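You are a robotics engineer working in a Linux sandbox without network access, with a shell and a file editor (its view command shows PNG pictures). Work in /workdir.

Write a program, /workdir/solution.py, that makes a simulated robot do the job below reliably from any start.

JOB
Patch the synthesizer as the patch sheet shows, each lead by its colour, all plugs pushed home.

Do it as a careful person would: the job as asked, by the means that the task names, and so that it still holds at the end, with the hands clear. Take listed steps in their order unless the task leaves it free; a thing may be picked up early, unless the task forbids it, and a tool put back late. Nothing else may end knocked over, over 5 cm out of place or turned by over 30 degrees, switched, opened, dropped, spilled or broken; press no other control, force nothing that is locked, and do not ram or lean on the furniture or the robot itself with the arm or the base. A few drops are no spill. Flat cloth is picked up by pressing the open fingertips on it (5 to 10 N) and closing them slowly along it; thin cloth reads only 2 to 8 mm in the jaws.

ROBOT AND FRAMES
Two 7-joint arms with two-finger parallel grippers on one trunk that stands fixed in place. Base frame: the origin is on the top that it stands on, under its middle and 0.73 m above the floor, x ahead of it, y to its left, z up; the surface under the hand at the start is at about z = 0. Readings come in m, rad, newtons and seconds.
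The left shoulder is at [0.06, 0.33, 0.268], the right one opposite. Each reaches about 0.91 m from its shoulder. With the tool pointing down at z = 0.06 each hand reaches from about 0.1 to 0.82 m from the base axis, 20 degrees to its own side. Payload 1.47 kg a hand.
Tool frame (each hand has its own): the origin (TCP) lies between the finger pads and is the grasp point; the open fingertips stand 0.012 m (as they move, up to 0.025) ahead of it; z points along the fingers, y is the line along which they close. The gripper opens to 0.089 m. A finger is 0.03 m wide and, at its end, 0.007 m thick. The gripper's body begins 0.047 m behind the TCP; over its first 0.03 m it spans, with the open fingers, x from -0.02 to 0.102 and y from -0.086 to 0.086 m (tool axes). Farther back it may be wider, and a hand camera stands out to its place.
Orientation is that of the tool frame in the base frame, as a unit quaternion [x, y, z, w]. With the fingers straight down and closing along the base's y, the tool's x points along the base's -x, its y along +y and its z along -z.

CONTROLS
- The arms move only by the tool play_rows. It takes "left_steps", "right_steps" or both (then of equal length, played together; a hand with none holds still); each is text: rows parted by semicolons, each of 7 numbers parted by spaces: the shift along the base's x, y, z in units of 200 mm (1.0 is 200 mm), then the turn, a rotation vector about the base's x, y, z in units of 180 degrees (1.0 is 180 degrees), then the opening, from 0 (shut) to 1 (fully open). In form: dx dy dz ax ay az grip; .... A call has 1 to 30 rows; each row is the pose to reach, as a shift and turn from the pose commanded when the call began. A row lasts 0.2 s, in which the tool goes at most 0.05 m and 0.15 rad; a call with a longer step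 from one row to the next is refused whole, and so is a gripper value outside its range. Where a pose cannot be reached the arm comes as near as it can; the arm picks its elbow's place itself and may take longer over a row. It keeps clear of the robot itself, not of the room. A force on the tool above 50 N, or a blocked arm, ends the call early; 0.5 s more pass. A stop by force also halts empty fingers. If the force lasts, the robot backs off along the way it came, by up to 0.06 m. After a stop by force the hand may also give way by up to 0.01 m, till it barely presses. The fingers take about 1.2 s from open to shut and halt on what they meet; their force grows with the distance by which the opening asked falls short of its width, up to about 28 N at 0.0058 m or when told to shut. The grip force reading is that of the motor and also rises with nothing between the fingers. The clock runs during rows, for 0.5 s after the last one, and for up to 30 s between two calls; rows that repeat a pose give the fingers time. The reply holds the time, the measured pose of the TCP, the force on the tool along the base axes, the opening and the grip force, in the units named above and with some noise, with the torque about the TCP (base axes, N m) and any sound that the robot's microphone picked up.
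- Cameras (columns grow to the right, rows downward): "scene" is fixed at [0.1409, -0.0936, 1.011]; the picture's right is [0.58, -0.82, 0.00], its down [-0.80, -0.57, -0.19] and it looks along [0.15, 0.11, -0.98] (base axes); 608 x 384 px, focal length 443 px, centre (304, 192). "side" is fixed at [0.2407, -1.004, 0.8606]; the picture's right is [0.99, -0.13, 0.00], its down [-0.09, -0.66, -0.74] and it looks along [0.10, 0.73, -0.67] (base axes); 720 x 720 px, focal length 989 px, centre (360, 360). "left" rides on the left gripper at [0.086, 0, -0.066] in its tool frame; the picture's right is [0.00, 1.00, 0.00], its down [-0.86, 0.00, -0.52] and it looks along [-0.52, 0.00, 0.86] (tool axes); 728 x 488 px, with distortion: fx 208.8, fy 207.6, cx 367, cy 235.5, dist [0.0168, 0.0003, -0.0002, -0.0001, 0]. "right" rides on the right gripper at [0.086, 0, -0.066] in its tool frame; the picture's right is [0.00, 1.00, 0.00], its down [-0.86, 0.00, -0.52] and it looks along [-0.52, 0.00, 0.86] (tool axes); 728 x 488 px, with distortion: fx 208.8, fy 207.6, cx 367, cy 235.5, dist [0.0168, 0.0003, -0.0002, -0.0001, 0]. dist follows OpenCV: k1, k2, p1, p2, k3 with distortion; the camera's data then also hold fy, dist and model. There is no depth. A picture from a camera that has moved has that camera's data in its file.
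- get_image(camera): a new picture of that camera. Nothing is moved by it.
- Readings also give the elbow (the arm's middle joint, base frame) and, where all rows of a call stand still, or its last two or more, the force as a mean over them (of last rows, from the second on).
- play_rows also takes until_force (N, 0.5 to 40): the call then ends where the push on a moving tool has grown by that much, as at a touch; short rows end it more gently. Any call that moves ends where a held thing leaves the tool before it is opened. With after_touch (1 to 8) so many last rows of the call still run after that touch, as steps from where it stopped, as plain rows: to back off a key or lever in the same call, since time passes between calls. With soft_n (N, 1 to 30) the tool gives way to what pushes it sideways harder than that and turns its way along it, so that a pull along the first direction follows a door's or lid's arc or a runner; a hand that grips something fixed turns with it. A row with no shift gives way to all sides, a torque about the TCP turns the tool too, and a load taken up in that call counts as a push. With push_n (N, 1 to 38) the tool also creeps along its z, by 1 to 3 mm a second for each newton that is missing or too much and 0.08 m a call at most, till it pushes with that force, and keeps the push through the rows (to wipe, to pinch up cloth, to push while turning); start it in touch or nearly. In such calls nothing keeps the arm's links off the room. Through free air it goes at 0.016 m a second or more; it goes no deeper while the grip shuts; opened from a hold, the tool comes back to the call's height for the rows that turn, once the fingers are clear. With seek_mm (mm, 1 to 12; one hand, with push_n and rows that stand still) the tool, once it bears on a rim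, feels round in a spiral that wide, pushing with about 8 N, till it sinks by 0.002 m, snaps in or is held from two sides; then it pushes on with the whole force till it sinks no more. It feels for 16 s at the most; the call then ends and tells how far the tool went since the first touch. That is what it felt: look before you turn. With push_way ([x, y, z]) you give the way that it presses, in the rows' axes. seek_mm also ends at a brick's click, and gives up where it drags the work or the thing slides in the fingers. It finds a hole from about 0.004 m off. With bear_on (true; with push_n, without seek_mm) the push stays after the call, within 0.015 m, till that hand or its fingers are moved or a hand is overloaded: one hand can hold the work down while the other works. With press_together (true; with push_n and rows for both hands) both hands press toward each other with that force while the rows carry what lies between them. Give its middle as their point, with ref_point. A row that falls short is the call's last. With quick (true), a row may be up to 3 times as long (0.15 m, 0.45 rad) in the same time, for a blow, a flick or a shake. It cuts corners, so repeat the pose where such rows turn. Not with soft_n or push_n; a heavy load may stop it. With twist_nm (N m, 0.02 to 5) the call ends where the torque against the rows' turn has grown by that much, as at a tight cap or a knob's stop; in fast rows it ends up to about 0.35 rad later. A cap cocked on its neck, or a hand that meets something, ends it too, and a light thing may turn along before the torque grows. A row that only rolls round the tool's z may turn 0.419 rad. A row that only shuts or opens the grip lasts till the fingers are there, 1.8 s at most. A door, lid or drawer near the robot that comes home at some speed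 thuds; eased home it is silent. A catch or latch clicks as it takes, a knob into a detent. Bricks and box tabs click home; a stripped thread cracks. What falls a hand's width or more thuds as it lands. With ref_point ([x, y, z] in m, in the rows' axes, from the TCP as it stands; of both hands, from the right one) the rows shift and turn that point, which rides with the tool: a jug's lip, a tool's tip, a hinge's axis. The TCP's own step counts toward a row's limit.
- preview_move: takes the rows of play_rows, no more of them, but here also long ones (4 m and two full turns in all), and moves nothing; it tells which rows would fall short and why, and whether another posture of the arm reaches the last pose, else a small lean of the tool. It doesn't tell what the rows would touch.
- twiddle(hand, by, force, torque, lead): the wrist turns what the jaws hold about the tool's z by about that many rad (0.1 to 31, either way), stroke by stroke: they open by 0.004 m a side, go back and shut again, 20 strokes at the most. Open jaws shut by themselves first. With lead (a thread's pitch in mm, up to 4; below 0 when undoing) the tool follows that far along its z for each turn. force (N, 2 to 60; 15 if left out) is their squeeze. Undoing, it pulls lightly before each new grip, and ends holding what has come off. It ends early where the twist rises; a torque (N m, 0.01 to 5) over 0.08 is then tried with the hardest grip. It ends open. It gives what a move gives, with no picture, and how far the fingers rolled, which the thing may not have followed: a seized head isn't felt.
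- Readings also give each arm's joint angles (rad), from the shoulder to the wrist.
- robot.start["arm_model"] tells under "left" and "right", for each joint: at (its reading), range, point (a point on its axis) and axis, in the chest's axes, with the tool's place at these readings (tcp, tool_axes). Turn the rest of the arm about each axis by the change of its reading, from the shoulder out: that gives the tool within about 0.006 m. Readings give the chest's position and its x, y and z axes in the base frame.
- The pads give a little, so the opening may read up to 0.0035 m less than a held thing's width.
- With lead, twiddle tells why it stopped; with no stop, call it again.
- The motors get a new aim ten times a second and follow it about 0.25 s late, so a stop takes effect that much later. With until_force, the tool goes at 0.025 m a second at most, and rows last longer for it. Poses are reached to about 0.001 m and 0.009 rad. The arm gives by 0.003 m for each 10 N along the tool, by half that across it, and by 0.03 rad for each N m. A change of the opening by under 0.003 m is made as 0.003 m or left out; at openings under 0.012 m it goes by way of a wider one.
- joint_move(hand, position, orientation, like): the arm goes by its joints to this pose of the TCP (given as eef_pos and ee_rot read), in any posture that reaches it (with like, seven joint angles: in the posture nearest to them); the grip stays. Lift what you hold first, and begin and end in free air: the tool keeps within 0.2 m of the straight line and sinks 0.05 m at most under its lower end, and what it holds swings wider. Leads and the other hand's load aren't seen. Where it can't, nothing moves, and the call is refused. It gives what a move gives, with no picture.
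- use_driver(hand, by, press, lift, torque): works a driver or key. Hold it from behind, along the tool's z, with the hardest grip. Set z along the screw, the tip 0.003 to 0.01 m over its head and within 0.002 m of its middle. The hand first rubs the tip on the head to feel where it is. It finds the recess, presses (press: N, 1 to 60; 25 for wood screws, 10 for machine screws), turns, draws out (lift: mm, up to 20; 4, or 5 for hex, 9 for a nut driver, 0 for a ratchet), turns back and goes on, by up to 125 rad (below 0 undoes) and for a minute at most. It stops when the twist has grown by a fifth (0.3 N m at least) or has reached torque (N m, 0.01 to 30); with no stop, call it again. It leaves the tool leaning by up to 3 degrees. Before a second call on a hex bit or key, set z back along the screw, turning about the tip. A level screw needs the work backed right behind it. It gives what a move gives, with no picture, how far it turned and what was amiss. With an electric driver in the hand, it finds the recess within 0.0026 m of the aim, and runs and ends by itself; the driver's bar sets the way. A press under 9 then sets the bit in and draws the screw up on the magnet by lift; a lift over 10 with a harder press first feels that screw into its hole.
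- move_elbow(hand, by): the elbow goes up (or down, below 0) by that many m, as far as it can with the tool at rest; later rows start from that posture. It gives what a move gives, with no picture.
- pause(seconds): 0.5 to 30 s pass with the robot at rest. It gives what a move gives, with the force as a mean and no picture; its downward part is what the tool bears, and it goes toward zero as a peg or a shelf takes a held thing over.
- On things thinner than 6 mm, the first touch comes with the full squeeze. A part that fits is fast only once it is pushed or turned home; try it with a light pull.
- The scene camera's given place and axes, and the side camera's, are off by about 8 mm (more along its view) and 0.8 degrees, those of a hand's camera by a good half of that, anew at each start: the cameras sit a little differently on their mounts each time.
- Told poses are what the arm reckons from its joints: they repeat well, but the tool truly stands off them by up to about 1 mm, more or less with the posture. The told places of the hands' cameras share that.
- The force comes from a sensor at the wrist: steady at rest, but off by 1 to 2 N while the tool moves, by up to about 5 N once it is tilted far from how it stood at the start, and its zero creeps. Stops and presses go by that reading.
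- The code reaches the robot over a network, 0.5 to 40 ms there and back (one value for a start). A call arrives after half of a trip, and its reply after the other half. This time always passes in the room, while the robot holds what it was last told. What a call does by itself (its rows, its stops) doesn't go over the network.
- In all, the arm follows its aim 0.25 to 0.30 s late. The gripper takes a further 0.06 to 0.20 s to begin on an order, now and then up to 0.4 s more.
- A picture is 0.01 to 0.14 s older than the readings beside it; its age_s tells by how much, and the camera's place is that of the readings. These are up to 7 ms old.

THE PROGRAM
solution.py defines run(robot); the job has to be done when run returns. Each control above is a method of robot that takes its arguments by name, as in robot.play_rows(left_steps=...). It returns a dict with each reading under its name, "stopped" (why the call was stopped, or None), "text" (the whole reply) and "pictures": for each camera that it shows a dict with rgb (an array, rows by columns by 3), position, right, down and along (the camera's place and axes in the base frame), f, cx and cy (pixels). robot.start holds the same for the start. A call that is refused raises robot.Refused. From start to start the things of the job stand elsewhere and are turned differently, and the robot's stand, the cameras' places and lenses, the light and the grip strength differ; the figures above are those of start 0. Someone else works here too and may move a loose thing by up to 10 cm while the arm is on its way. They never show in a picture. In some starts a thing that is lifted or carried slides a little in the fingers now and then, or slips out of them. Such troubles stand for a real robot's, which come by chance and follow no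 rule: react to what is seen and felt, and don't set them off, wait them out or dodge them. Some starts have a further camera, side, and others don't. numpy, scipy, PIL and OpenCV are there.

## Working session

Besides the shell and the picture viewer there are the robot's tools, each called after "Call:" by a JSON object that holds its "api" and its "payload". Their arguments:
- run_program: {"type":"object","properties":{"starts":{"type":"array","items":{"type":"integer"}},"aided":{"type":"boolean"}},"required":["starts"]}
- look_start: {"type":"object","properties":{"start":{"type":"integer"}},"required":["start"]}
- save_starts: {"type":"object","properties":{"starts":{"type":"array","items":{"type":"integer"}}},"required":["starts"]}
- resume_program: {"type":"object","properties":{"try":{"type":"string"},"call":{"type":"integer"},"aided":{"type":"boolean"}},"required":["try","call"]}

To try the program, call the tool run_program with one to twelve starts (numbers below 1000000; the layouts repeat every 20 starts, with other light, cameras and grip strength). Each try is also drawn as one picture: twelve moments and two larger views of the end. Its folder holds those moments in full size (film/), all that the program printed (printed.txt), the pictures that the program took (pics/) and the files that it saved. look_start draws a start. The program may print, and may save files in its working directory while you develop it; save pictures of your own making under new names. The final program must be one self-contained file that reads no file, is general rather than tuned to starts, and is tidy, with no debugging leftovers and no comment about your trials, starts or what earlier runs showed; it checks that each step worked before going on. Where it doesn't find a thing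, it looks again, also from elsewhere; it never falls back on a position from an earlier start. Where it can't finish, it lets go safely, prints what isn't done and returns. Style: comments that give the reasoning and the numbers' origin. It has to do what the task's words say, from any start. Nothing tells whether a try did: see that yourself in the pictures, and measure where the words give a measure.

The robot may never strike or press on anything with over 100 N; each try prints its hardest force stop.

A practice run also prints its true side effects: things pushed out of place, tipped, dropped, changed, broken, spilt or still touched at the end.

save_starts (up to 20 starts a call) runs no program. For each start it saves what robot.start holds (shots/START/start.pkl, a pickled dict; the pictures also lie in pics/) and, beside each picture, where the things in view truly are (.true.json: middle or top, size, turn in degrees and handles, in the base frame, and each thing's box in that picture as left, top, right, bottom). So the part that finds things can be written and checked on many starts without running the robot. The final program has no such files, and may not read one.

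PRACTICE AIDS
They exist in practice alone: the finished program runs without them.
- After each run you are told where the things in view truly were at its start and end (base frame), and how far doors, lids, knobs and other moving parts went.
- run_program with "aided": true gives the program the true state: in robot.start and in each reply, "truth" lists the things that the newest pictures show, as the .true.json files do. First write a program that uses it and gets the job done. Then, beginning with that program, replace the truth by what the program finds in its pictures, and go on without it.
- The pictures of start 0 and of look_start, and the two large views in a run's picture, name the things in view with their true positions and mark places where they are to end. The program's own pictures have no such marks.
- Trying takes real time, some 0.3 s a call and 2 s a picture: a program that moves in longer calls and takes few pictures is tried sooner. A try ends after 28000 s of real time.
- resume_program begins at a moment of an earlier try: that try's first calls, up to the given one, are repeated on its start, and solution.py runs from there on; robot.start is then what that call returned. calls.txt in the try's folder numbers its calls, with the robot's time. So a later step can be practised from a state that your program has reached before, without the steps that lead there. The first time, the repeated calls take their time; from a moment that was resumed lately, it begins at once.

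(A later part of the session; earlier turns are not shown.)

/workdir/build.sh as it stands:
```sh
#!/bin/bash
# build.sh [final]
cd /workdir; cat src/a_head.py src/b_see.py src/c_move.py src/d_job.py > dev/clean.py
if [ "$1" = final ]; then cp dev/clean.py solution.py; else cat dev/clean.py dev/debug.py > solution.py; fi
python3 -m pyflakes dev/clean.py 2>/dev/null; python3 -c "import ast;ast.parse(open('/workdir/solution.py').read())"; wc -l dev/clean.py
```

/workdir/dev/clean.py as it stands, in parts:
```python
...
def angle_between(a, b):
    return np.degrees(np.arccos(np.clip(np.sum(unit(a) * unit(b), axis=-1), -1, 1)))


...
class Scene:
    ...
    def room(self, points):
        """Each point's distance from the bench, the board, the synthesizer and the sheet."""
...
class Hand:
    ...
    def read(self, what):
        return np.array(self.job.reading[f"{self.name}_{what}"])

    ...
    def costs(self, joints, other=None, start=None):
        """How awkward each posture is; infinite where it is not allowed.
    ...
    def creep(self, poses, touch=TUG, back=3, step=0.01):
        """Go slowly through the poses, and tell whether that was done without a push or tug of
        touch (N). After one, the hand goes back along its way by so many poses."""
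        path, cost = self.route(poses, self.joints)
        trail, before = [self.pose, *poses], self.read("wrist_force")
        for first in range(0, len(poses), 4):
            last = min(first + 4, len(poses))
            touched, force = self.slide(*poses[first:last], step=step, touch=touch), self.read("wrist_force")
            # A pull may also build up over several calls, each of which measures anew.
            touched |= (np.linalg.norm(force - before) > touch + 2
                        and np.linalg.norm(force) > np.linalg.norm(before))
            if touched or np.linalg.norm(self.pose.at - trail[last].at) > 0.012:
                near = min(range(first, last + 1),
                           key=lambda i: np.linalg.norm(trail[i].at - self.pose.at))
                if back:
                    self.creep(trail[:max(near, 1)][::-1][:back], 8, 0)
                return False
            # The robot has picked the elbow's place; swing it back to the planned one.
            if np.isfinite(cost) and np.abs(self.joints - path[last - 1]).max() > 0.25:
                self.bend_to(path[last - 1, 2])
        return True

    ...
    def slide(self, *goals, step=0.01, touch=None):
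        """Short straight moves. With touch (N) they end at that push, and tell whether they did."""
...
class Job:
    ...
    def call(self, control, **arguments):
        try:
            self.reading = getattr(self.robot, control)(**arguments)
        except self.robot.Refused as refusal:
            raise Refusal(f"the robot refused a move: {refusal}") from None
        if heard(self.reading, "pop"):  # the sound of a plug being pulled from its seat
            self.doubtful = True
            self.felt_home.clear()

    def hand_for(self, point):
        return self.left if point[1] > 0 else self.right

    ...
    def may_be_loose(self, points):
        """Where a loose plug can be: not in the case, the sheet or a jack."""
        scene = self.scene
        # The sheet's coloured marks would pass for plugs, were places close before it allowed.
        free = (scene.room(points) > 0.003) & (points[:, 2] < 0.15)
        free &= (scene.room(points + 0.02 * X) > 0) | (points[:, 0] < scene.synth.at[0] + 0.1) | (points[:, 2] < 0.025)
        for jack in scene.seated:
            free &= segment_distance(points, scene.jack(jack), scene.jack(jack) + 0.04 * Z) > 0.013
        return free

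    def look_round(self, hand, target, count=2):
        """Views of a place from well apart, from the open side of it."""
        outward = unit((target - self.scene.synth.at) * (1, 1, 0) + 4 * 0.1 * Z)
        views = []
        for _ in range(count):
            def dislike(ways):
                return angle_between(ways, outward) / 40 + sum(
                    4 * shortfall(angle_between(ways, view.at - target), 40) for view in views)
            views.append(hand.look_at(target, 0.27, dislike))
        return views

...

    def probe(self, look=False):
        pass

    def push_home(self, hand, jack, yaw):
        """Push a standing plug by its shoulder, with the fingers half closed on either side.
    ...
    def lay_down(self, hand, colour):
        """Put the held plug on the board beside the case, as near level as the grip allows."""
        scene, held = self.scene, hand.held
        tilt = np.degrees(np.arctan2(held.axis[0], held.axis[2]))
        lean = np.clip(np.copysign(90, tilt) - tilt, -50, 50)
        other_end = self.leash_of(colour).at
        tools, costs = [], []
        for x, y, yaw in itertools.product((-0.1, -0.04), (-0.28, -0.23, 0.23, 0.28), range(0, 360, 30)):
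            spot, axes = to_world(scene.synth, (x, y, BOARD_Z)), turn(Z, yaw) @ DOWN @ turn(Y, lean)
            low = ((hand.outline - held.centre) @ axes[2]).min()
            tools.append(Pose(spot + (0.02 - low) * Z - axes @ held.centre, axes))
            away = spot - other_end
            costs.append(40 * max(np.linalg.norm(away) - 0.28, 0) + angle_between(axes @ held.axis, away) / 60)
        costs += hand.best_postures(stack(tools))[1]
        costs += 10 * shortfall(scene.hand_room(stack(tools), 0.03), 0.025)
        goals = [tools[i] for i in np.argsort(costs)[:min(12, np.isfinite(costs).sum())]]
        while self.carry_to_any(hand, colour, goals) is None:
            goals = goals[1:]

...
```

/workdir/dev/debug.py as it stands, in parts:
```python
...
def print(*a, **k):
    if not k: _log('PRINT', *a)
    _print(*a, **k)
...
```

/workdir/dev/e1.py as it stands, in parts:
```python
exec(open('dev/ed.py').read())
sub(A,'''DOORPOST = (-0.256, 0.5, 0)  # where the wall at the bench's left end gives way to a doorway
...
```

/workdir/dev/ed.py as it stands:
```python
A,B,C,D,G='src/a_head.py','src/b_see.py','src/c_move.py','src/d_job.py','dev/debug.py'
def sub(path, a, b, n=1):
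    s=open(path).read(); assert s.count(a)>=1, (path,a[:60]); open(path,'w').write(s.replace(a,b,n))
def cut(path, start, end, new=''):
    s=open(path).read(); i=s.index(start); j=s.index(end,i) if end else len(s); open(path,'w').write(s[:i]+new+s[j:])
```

```bash
cd /workdir && cat src/b_see.py; head -c 900 runs/024_start50/calls.txt; awk 'length>110{print FILENAME": "FNR": "length}' src/*.py
```

```text
# ---------------------------------------------------------------------------------- seeing

class Camera:
    """What has been learnt about a hand's camera."""

    def __init__(self):
        self.mount = np.zeros(6)  # shift and turn (rad) from its told place, in its own axes
        self.gains = np.ones(3)   # white balance


class View:
    """A hand camera's picture, with the geometry that is needed to measure in it."""

    def __init__(self, picture, camera, grippers):
        """grippers: the pose and the opening of each hand, which may hide things."""
        self.picture, self.camera, self.grippers = picture, camera, grippers
        self.rgb = picture["rgb"].astype(np.float32)
        self.grey = self.rgb.mean(axis=2)
        self.height, self.width = self.grey.shape
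        self.focal = np.array([picture["f"], picture["fy"]])
        self.middle = np.array([picture["cx"], picture["cy"]])
        self.masks = {}
        self.place(camera.mount)
        self.covered = self.gripper_mask()

    def place(self, mount):
        told = np.column_stack([self.picture[k] for k in ("right", "down", "along")])
        self.at = self.picture["position"] + told @ mount[:3]
        self.axes = told @ Rotation.from_rotvec(mount[3:]).as_matrix()

    def project(self, points):
        """Pixel and depth of each point."""
        local = to_frame(self, points)
        depth = local[..., 2]
        x, y = (np.clip(local[..., i] / np.maximum(depth, 1e-3), -8, 8) for i in (0, 1))
        k1, k2, p1, p2, k3 = self.picture["dist"]
        r2 = x * x + y * y
        radial = 1 + r2 * (k1 + r2 * (k2 + r2 * k3))
        bent = np.stack([x * radial + 2 * p1 * x * y + p2 * (r2 + 2 * x * x),
                         y * radial + 2 * p2 * x * y + p1 * (r2 + 2 * y * y)], axis=-1)
        return self.middle + self.focal * bent, depth

    def rays(self, pixels):
        scaled = ((np.asarray(pixels) - self.middle) / self.focal).reshape(-1, 1, 2)
        flat = cv2.undistortPoints(scaled, np.eye(3), np.asarray(self.picture["dist"]))[:, 0]
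        return unit(np.column_stack([flat, np.ones(len(flat))])) @ self.axes.T

    def lookup(self, image, points, outside=0):
        """The image's value at the pixel nearest to each point."""
        pixels, depth = self.project(points)
        u, v = np.moveaxis(np.rint(pixels).astype(int), -1, 0)
        inside = (depth > 0.02) & (u >= 0) & (u < self.width) & (v >= 0) & (v < self.height)
        values = image[np.where(inside, v, 0), np.where(inside, u, 0)]
        return np.where(inside if image.ndim == 2 else inside[..., None], values, outside)

    def rectify(self, image, frame, xs, ys, z):
        """The image as it falls on a level plane: rows along the frame's x, columns along y."""
        grid = np.stack(np.broadcast_arrays(xs[:, None], ys[None], z), axis=-1)
        pixels = self.project(to_world(frame, grid))[0].astype(np.float32)
        return cv2.remap(image, pixels[..., 0], pixels[..., 1], cv2.INTER_LINEAR)

    def gripper_mask(self):
        mask = np.zeros(self.grey.shape, np.uint8)
        mask[390:] = 1  # the camera's own gripper body fills the last rows
        for pose, opening in self.grippers:
            for box in gripper_boxes(opening):
                pixels, depth = self.project(to_world(pose, box_corners(box)))
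                if depth.min() > 0.03:
                    cv2.fillConvexPoly(mask, cv2.convexHull(np.rint(pixels).astype(np.int32)), 1)
        return cv2.dilate(mask, np.ones((5, 5), np.uint8)) > 0

    def shows(self, points):
        return ~self.lookup(self.covered, points, True)

    def mask(self, colour):
        """How much of each pixel has a lead's colour, from 0 to 1."""
        if colour not in self.masks:
            rgb = cv2.GaussianBlur(self.rgb * self.camera.gains.astype(np.float32), (0, 0), 0.6)
            hue, saturation, value = cv2.split(cv2.cvtColor(rgb, cv2.COLOR_RGB2HSV))
            saturation *= value / (value + 6)  # grain alone gives dark pixels a colour
            for name, (own, tolerance, least) in COLOURS.items():
                off = np.abs((hue - own + 180) % 360 - 180)
                self.masks[name] = (np.clip((tolerance - off) / 6 + 0.5, 0, 1)
                                    * np.clip((saturation - least) / 0.2 + 0.5, 0, 1))
        return self.masks[colour]


def balance_white(view, synth):
    """The board is a neutral grey, and the median passes over what lies on it."""
    spots = np.array([(x, y, BOARD_Z) for x in np.arange(-0.145, 0.15, 0.005)
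                      for y in np.arange(-0.35, 0.35, 0.005) if x < -0.125 or abs(y) > 0.24])
    spots = to_world(synth, spots)
    spots = spots[view.shows(spots)]
    if len(spots) < 100:
        raise Trouble("too little of the board is in view")
    grey = np.median(view.lookup(view.rgb, spots), axis=0)
    view.camera.gains = grey.mean() / grey


def ring_scores(image, step):
    """Normalised correlation of a rectified picture with a jack's ring."""
    reach = int(0.0115 / step)
    r = np.hypot(*np.mgrid[-reach:reach + 1, -reach:reach + 1]) * step
    window = (r < 0.0115).astype(np.float32)
    window /= window.sum()
    ring = np.clip(np.minimum(r - RING[0], RING[1] - r) / 0.001 + 0.5, 0, 1)
    ring -= np.sum(ring * window)
    ring /= np.sqrt(np.sum(ring ** 2 * window))
    spread = cv2.filter2D(image ** 2, -1, window) - cv2.filter2D(image, -1, window) ** 2
    # The floor under the spread keeps the grain on a plain surface from scoring.
    return cv2.filter2D(image, -1, ring * window) / np.sqrt(np.maximum(spread, 0) + 9)


def find_panel(view, jacks):
    """Search the whole picture for these jacks' rings: the mean score, and the frame."""
    step = 0.0015
    xs, ys = np.arange(0.0, 0.7, step), np.arange(-0.5, 0.5, step)
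    flat = view.rectify(view.grey, Pose(np.zeros(3), np.eye(3)), xs, ys, PANEL_Z)
    # The blur and widening allow for a camera that is not yet calibrated.
    scores = cv2.dilate(np.maximum(ring_scores(flat, step), 0), np.ones((3, 3), np.uint8))
    scores = cv2.GaussianBlur(scores, (0, 0), 0.7)
    best = (0.0, None)
    for yaw in np.arange(-45, 46, 1.5):
        axes = turn(Z, yaw)
        shifts = [np.rint((axes @ JACKS[jack])[:2] / step).astype(int) for jack in jacks]
        total = sum(np.roll(scores, -shift, axis=(0, 1)) for shift in shifts) / len(jacks)
        i, j = np.unravel_index(total.argmax(), total.shape)
        if total[i, j] > best[0]:
            best = (total[i, j], Pose(np.array([xs[i], ys[j], 0.0]), axes))
    return best


def find_rings(view, synth, jacks, reach):
    """The pixels at the middle of those jacks' rings that show clearly near their places."""
    step, found = 0.0005, {}
    border = int(0.012 / step)
    span = np.arange(-reach - border * step, reach + border * step, step)
    for jack in jacks:
        x, y, z = JACKS[jack]
        rim = [(x + dx, y + dy, z) for dx in (-0.008, 0.008) for dy in (-0.008, 0.008)]
        if not view.shows(to_world(synth, rim)).all():
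            continue
        scores = ring_scores(view.rectify(view.grey, synth, x + span, y + span, z), step)
        inner = scores[border:-border, border:-border]
        i, j = np.unravel_index(inner.argmax(), inner.shape)
        if inner[i, j] > 0.72 and 0 < i < len(inner) - 1 and 0 < j < len(inner) - 1:
            fine = [0.5 * (a - c) / (a - 2 * b + c)
                    for a, b, c in (inner[i - 1:i + 2, j], inner[i, j - 1:j + 2])]
            dx, dy = span[[i + border, j + border]] + step * np.array(fine)
            found[jack] = view.project(to_world(synth, (x + dx, y + dy, z)))[0]
    return found


def fit_panel(sightings, synth, cameras=()):
    """Fit the synthesizer's frame, and these cameras' mounts, to (view, rings) pairs."""
    # The cameras sit about 4 mm and half a degree off their told places.
    expected = np.array([0.004] * 3 + [0.008] * 3)

    def apply(values):
        for camera, mount in zip(cameras, values[3:].reshape(-1, 6)):
            camera.mount = mount * expected
        for view, _ in sightings:
            if view.camera in cameras:
                view.place(view.camera.mount)
        return Pose(synth.at + 0.001 * np.array([*values[:2], 0]), turn(Z, values[2]) @ synth.axes)

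    def misses(values):
        frame = apply(values)
        pixels = [view.project(to_world(frame, [JACKS[jack] for jack in rings]))[0]
                  - list(rings.values()) for view, rings in sightings if rings]
        return np.concatenate([np.concatenate(pixels).ravel() / 0.5, values[3:]])

    first = np.concatenate([np.zeros(3)] + [camera.mount / expected for camera in cameras])
    fit = least_squares(misses, first, loss="soft_l1")
    return apply(fit.x), 0.5 * np.median(np.abs(fit.fun))


def sheet_points(across, up):
    """Points on the paper in the sheet's frame, which lies at the middle of its lower edge."""
    across, up = np.broadcast_arrays(across, up)
    lean = np.radians(SHEET_LEAN)
    return np.stack([up * np.cos(lean), across, up * np.sin(lean)], axis=-1)


def read_sheet(view, synth):
    """The sheet's frame and, for each colour, the two jacks that the sheet draws in it."""
    across = np.array([(2.5 - column) * SHEET_PITCH for _, column in JACKS])
    up = np.array([SHEET_ROWS[row] for row, _ in JACKS])
    rgb = view.rgb * view.camera.gains.astype(np.float32)
    darkest = cv2.GaussianBlur(rgb.min(axis=2), (0, 0), 1.2)
    ink = 1 - darkest / (cv2.dilate(darkest, np.ones((25, 25), np.uint8)) + 1)
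    ink[view.covered] = 0

    def inked(places, axes, dy, dup):
        return view.lookup(ink, places[:, None] + sheet_points(across + dy, up + dup) @ axes.T)

    def search(middle, yaws, reach, step):
        """Every jack is drawn as a dot with bare paper beside it, below the header strip."""
        span = np.arange(-reach, reach + step / 2, step)
        places = middle + np.array(list(itertools.product(span, span, [0])))
        best = (-np.inf, None, None)
        for yaw in yaws:
            axes = turn(Z, yaw)
            dots = sum(inked(places, axes, dy, dup) for dy, dup in
                       ((0.004, 0), (-0.004, 0), (0, 0.004), (0, -0.004))) / 4
            paper = sum(inked(places, axes, dy, dup) for dy, dup in
                        ((0.017, 0), (-0.017, 0), (0.006, -0.014), (-0.006, -0.014))) / 4
            header = inked(places, axes, 0.026, SHEET_HEADER - up)
            scores = np.minimum(dots - paper, 0.5).mean(axis=1) + 0.2 * header.mean(axis=1)
            if scores.max() > best[0]:
                best = (scores.max(), places[scores.argmax()], yaw)
        return best[1:]

    # The sheet stands somewhere behind the board.
    place, yaw = search(to_world(synth, 0.24 * X), range(-24, 25, 4), 0.16, 0.005)
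    place, yaw = search(place, yaw + np.arange(-3, 4), 0.008, 0.001)
    sheet = Pose(place, turn(Z, yaw))

    disc = np.array([(dy, dup) for dy in np.linspace(-0.006, 0.006, 7)
                     for dup in np.linspace(-0.005, 0.005, 7)])
    spots = to_world(sheet, sheet_points(across[:, None] + disc[:, 0], up[:, None] + disc[:, 1]))
    if not view.shows(spots).all():
        raise Trouble("part of the sheet is hidden")
    patch = {}
    for colour in COLOURS:
        filled = view.lookup(view.mask(colour), spots).mean(axis=1)
        patch[colour] = [jack for jack, share in zip(JACKS, filled) if share > 0.55]
        if sorted(row for row, _ in patch[colour]) != ["IN", "OUT"]:
            raise Trouble(f"the sheet's {colour} lead is not clear")
    return sheet, patch


def plug_outline(eye, rays, centres, axes):
    """For each plug and ray: how far the ray passes outside the plug's coloured part, and
    where along the plug it passes."""
    offsets = centres - eye
    cos = axes @ rays.T
    sin = np.sqrt(np.maximum(1 - cos ** 2, 1e-4))
    across = np.abs(np.cross(axes, offsets) @ rays.T) / sin
    along = (cos * (offsets @ rays.T) - np.sum(offsets * axes, axis=1)[:, None]) / sin ** 2

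    def cylinder(start, end, radius):
        cap = np.sqrt(np.maximum(radius ** 2 - across ** 2, 0)) * np.abs(cos)
        return np.maximum(across - radius, np.maximum(start - along, along - end) * sin - cap)

    sleeve = np.interp(along, (TAIL, SHOULDER), (0.0028, 0.0043))
    coloured = np.minimum(cylinder(SHOULDER, -SHOULDER, BARREL_RADIUS),
                          cylinder(TAIL - 0.004, SHOULDER, sleeve))
    metal = np.minimum(cylinder(-SHOULDER, COLLAR, 0.006), cylinder(COLLAR, TIP, PIN_RADIUS))
    return np.where(cos < 0, np.maximum(coloured, -metal), coloured), along


def behind_case(synth, eye, points):
    """Whether the synthesizer stands between the eye and each point."""
    start = to_frame(synth, eye)
    way = to_frame(synth, points) - start
    case = np.array(CASE) + [[-0.003, -0.003, 0], [0.003, 0.003, 0.005]]  # with cheeks and doubt
    ends = (case[:, None] - start) / np.where(way == 0, 1e-9, way)
    enter, leave = ends.min(axis=0).max(axis=-1), ends.max(axis=0).min(axis=-1)
    return (enter < leave) & (enter < 1) & (leave > 0)


class Evidence:
    """The pixels of one view round a point, to compare with the outline of a plug."""

    def __init__(self, view, colour, synth, centre):
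        self.eye = view.at
        self.range = np.linalg.norm(centre - view.at)
        pixels = view.project(centre + box_corners(((-0.03,) * 3, (0.03,) * 3)))[0]
        low = np.maximum(pixels.min(axis=0).astype(int), 0)
        high = np.minimum(pixels.max(axis=0).astype(int), (view.width, view.height))
        stride = 2 if self.range < 0.14 else 1
        u, v = (a.ravel() for a in np.meshgrid(*map(np.arange, low, high, (stride, stride))))
        self.pixel = self.range / view.focal[0]
        self.rays = view.rays(np.column_stack([u, v])) if len(u) else np.zeros((0, 3))
        self.seen = view.mask(colour)[v, u]
        # Where something else may be in front, the lack of colour tells nothing.
        others = sum(view.mask(other)[v, u] for other in COLOURS if other != colour)
        self.hidden = (view.covered[v, u] | (others > 0.3)
                       | behind_case(synth, view.at, view.at + self.rays * (self.range - 0.01)))
        self.keep(np.linalg.norm(np.cross(self.rays, centre - view.at), axis=1) < 0.038)

    def keep(self, chosen):
        self.rays, self.seen, self.hidden = self.rays[chosen], self.seen[chosen], self.hidden[chosen]

    def outline(self, plug):
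        return (a[0] for a in plug_outline(self.eye, self.rays, plug.centre[None], plug.axis[None]))

    def misses(self, outside, blur):
        """The colour that the outline predicts, less the colour seen."""
        miss = 0.5 - 0.5 * np.tanh(outside / blur) - self.seen
        return np.where(self.hidden, np.minimum(miss, 0), miss)

    def match(self, plug):
        """The share of the plug in plain view, and how well the colour fills just that outline."""
        outside, along = self.outline(plug)
        inside = outside < -0.6 * self.pixel
        border = (outside > self.pixel) & (outside < self.pixel + 0.004) & (along > TAIL)
        plain = inside & (~self.hidden | (self.seen > 0.5))
        if plain.sum() < 8 or not border.any():
            return 0.0, 0.0
        return plain.sum() / inside.sum(), self.seen[plain].mean() - self.seen[border].mean()


def fit_plug(views, colour, synth, plug):
    """Refine a plug's pose on its outline in the views. Gives the pose and each view's match."""
    first = plug
    # One view cannot tell depth, so there the plug keeps its height and its slope.
    stiffness = np.array([1, 1, 1 if len(views) > 1 else 400])
    for blur in (0.0022, 0.0):
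        evidence = [Evidence(view, colour, synth, plug.centre) for view in views]
        for item in evidence:
            outside, along = item.outline(plug)
            item.keep((outside < 0.005 + 2 * blur) & (along > TAIL))
        base, sideways = plug, np.linalg.svd(plug.axis[None])[2][1:]

        def moved(values):
            return Plug(base.centre + 0.001 * values[:3],
                        unit(base.axis + 0.05 * values[3:5] @ sideways))

        def misses(values):
            trial = moved(values)
            # A threshold makes an outline a little too wide or narrow: one value for each view.
            parts = [item.misses(next(item.outline(trial)) + 0.5 * item.pixel * bias,
                                 max(blur, item.pixel)) for item, bias in zip(evidence, values[5:])]
            return np.concatenate(parts + [0.3 * values[5:],
                                           25 * stiffness * (trial.centre - first.centre),
                                           0.7 * stiffness * (trial.axis - first.axis)])

        plug = moved(least_squares(misses, np.zeros(5 + len(views)), loss="soft_l1", f_scale=0.3,
                                   ftol=1e-4, max_nfev=25).x)
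    return plug, np.array([Evidence(view, colour, synth, plug.centre).match(plug) for view in views])


def is_plug(matches, views_needed=2):
    """Whether enough views show the plug plainly, and none that could see it speaks against it."""
    plain = matches[matches[:, 0] > 0.35, 1]
    return len(plain) >= views_needed and plain.min() > 0.42 and plain.mean() > 0.58


def guess_plug(views, colour, synth, point):
    """The pose near a point whose outline best fills the colour, from all directions."""
    count = np.arange(160)
    z, spin = 1 - (count + 0.5) / 80, count * np.pi * (3 - np.sqrt(5))  # an even spiral
    ways = np.column_stack([np.sqrt(1 - z * z) * np.cos(spin), np.sqrt(1 - z * z) * np.sin(spin), z])
    axes = np.tile(ways, (5, 1))
    centres = point + axes * np.repeat(np.linspace(-0.010, 0.010, 5), len(ways))[:, None]
    costs = np.zeros(len(axes))
    for view in views:
        item = Evidence(view, colour, synth, point)
        item.keep(slice(None, None, len(item.rays) // 700 + 1))
        if len(item.rays):
            outside = plug_outline(item.eye, item.rays, centres, axes)[0]
            costs += np.mean(item.misses(outside, 0.002) ** 2, axis=1)
    return Plug(centres[costs.argmin()], axes[costs.argmin()])


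def find_plugs(views, colour, synth, wanted):
    """The plugs of a colour that two or more views agree on, at the places that wanted allows."""
    # A barrel is three times as thick as its cord: it lies where every view shows thick colour.
    thickness = []
    for view in views:
        solid = cv2.morphologyEx((view.mask(colour) > 0.5).astype(np.uint8), cv2.MORPH_CLOSE,
                                 np.ones((3, 3), np.uint8))
        thickness.append(cv2.distanceTransform(solid, cv2.DIST_L2, 5))
    candidates = []
    for view, thick in zip(views, thickness):
        smooth = cv2.GaussianBlur(thick, (0, 0), 1.5)
        v, u = np.nonzero((smooth == cv2.dilate(smooth, np.ones((11, 11), np.uint8))) & (thick > 2.5))
        for ray in view.rays(np.column_stack([u, v])) if len(u) else ():
            points = view.at + ray * np.arange(0.08, 0.6, 0.002)[:, None]
            points = points[wanted(points)]
            radii = np.array([other.lookup(image, points) * other.project(points)[1] / other.focal[0]
                              for other, image in zip(views, thickness)])
            score = np.sort(np.where(radii < 0.013, np.minimum(radii, BARREL_RADIUS), 0), axis=0)
            if len(points) and score[-2].max() > 0.004:
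                best = (score[-2] + 0.5 * score.sum(axis=0)).argmax()
                candidates.append((score[-2, best], points[best]))
    found, tried = [], []
    for _, point in sorted(candidates, key=lambda candidate: -candidate[0]):
        if len(tried) == 10 or any(np.linalg.norm(point - other) < 0.012 for other in tried):
            continue
        tried.append(point)
        plug, matches = fit_plug(views, colour, synth, guess_plug(views, colour, synth, point))
        if is_plug(matches) and wanted(plug.centre[None])[0]:
            found.append((np.sum(matches[:, 0] * matches[:, 1]), plug))
    plugs = []
    for _, plug in sorted(found, key=lambda entry: -entry[0]):
        # Lines of sight to two different plugs also cross: a blob can serve only one plug.
        sights = [(view.at, view.at + unit(plug.centre - view.at)) for view in views]
        if not any(segment_distance(plug_points(other, SHOULDER, COLLAR), *sight).min() < 0.006
                   for other in plugs for sight in sights):
            plugs.append(plug)
    return plugs


1 0.1 s get_image
2 0.1 s get_image
3 1.9 s play_rows
4 3.7 s play_rows
5 5.7 s joint_move
6 6.8 s joint_move
7 8.9 s joint_move
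8 8.9 s get_image
9 11.6 s joint_move
10 12.8 s joint_move
11 12.8 s get_image
12 14.2 s joint_move
13 14.2 s get_image
14 16.1 s joint_move
15 17.9 s joint_move
16 19.1 s joint_move
17 19.1 s get_image
18 20.5 s joint_move
19 22.2 s joint_move
20 24.1 s joint_move
21 25.2 s joint_move
22 27.5 s joint_move
23 28.4 s joint_move
24 28.5 s get_image
25 31.1 s joint_move
26 32.3 s joint_move
27 32.4 s get_image
28 34.1 s joint_move
29 35.5 s joint_move
30 35.5 s get_image
31 37.5 s joint_move
32 39.2 s joint_move
33 40.3 s joint_move
34 40.3 s get_image
35 41.7 s joint_move
36 42.5 s joint_move
37 44.3 s joint_move
38 44.3 s get_image
39 46.4 s joint_move
40 46.5 s get_image
41 48.6 s joint_move
42 50.2 s joint_move
43 50.3 s get_image
44 53.2 s joint_move
45 54.6 src/d_job.py: 384: 119
src/d_job.py: 730: 111
```

```bash
cd /workdir && grep -H "SYNTH MOVED" runs/0[12]*/log.txt | cut -c1-150 | head -20; grep -h "Trouble\|Letting\|Laying\|Looking\|did not\|no longer" runs/0{18,19,20,21,24}*/printed.txt | cut -c1-100 | sort | uniq -c | sort -rn | head -30; ls runs
```

```text
runs/013_start0/log.txt:[   8]   SYNTH MOVED 5 [-0.0016 -0.0015  0.    ] 0.004227968394757694
runs/013_start0/log.txt:[  11]   SYNTH MOVED 6 [-0.0023  0.0013  0.    ] -0.008292110364447568
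runs/013_start0/log.txt:[  13]   SYNTH MOVED 7 [0.0037 0.0044 0.    ] -0.007289704941196505
runs/013_start0/log.txt:[  14]   SYNTH MOVED 8 [-0.0033 -0.0006  0.    ] 0.012378727651868747
runs/015_start0/log.txt:[ 602]   SYNTH MOVED 44 [0.0197 0.0482 0.    ] 0.131958426011748
runs/016_start1/log.txt:[   3]   SYNTH MOVED 2 [-0.0001 -0.0038  0.    ] -0.0017481768543003277
runs/016_start1/log.txt:[   5]   SYNTH MOVED 3 [-0.0011  0.0048  0.    ] -0.0021649420788976306
runs/016_start1/log.txt:[   6]   SYNTH MOVED 4 [ 0.0032 -0.0024  0.    ] 0.002067068045596804
runs/016_start1/log.txt:[   9]   SYNTH MOVED 5 [-0.0084 -0.0017  0.    ] 0.0016071459872445035
runs/016_start1/log.txt:[  11]   SYNTH MOVED 6 [0.0021 0.0027 0.    ] -9.580531380764065e-05
runs/016_start1/log.txt:[  14]   SYNTH MOVED 8 [-0.0022 -0.0041  0.    ] -0.008181202977003706
runs/016_start2/log.txt:[   5]   SYNTH MOVED 2 [-0.0012 -0.0023  0.    ] 0.002545692684032711
runs/016_start2/log.txt:[   6]   SYNTH MOVED 3 [0.0007 0.0027 0.    ] 0.004139634544745452
runs/016_start2/log.txt:[   8]   SYNTH MOVED 4 [ 0.0023 -0.0017  0.    ] -0.008518914936575226
runs/017_start1/log.txt:[   5]   SYNTH MOVED 2 [-0.0001 -0.0038  0.    ] -0.0013714084959076062
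runs/017_start1/log.txt:[   7]   SYNTH MOVED 3 [-0.0013  0.0047  0.    ] -0.0030182360546528644
runs/017_start1/log.txt:[   8]   SYNTH MOVED 4 [ 0.0034 -0.0028  0.    ] 0.0032033076896449512
runs/017_start1/log.txt:[  11]   SYNTH MOVED 5 [-0.0082 -0.0015  0.    ] 0.00023806679990122338
runs/017_start1/log.txt:[  13]   SYNTH MOVED 6 [0.002  0.0032 0.    ] 0.0004150207140685455
runs/017_start1/log.txt:[  16]   SYNTH MOVED 8 [-0.0023 -0.0044  0.    ] -0.00768621753091622
     20 Trouble: something lies under the fingers.
     16 Trouble: the robot refused a move: it found no way there; nothing moved.
      7 Looking for the green lead: the left arm was stopped: stopped (left hand): the arm was blocked; the 
      4 Trouble: the green plug is not where it was.
      4 The green plug did not find its jack.
      4 The blue plug did not find its jack.
      3 Trouble: the cord is caught.
      2 Trouble: the hands find no place to meet.
      2 Looking for the red lead: the robot refused a move: it found no way there; nothing moved.
      2 Looking for the green lead: the left hand finds no place to look from.
      2 Looking for the green lead: the left arm was stopped: stopped (left hand): the arm was blocked (fore
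      2 Laying the blue plug down: the cord is caught.
      1 Trouble: the yellow plug does not go in.
      1 Trouble: the right hand did not close on the plug.
      1 Trouble: the right arm was stopped: stopped (right hand): the force on the tool passed its limit at 
      1 Trouble: the red plug is not where it was.
      1 Trouble: the left arm was stopped: stopped in row 9 (left hand): the arm was blocked (forearm on som
      1 Trouble: the left arm was stopped: stopped in row 6 (left hand): the arm was blocked (forearm on som
      1 Trouble: the left arm was stopped: stopped in row 1 (left hand): the arm was blocked (forearm on som
      1 Trouble: the left arm was stopped: stopped (left hand): the force on the tool passed its limit at 50
      1 Trouble: the left arm has no room for a straight move.
      1 Trouble: the left arm has no clear way back.
      1 Trouble: the green plug does not find its jack.
      1 Trouble: the blue plug is not where it was.
      1 Trouble: something is in the other hand's way.
      1 Trouble: no loose green plug is to be seen.
      1 The yellow plug did not find its jack.
      1 The blue plug is no longer in its jack.
      1 Looking for the green lead: the robot refused a move: it found no way there; nothing moved.
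      1 Looking for the blue lead: the right arm was stopped: stopped (right hand): the held thing left the 
002_start0
003_start0
004_start0
005_start0
007_start0
008_start0
009_start0
010_start0
011_start0
012_start0
013_start0
014_start0
015_start0
016_start1
016_start2
017_start1
017_start2
018_start2
019_start12
019_start2
019_start7
019_start9
020_start12
020_start2
020_start5
020_start9
021_start10
021_start13
021_start3
021_start6
022_start10
022_start12
022_start2
022_start6
023_start12
024_start40
024_start42
024_start46
024_start50
```

```bash
cd /workdir && cat > dev/e2.py <<'E'
exec(open('dev/ed.py').read())
import re
s=open(D).read(); s=re.sub(r' *self\.probe\(\)\n','',s); s=s.replace('''    def probe(self, look=False):
        pass

''',''); open(D,'w').write(s)
sub(D,'''        free &= (scene.room(points + 0.02 * X) > 0) | (points[:, 0] < scene.synth.at[0] + 0.1) | (points[:, 2] < 0.025)
''','''        free &= ((scene.room(points + 0.02 * X) > 0) | (points[:, 0] < scene.synth.at[0] + 0.1)
                 | (points[:, 2] < 0.025))
''')
sub(D,'''        # The sheet's coloured marks would pass for plugs, were places close before it allowed.
        free = (scene.room(points) > 0.003) & (points[:, 2] < 0.15)
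''','''        free = (scene.room(points) > 0.003) & (points[:, 2] < 0.15)
        # The sheet's coloured marks would pass for plugs, were places close before it allowed.
''')
sub(D,'''            costs.append(40 * max(np.linalg.norm(away) - 0.28, 0) + angle_between(axes @ held.axis, away) / 60)
''','''            costs.append(40 * max(np.linalg.norm(away) - 0.28, 0)
                         + angle_between(axes @ held.axis, away) / 60)
''')
sub(D,'''            self.felt_home.clear()
''','''            self.felt_home.clear()
        if "leant on" in self.reading["text"]:
            print("An arm has touched something.")
''')
sub(D,'4 * 0.1 * Z','0.4 * Z')
sub(C,'''            touched, force = self.slide(*poses[first:last], step=step, touch=touch), self.read("wrist_force")
''','''            touched = self.slide(*poses[first:last], step=step, touch=touch)
            force = self.read("wrist_force")
''')
E
python3 dev/e2.py && ./build.sh && awk 'length>105{c++} END{print c}' dev/clean.py
```

```text
2080 dev/clean.py
6
```

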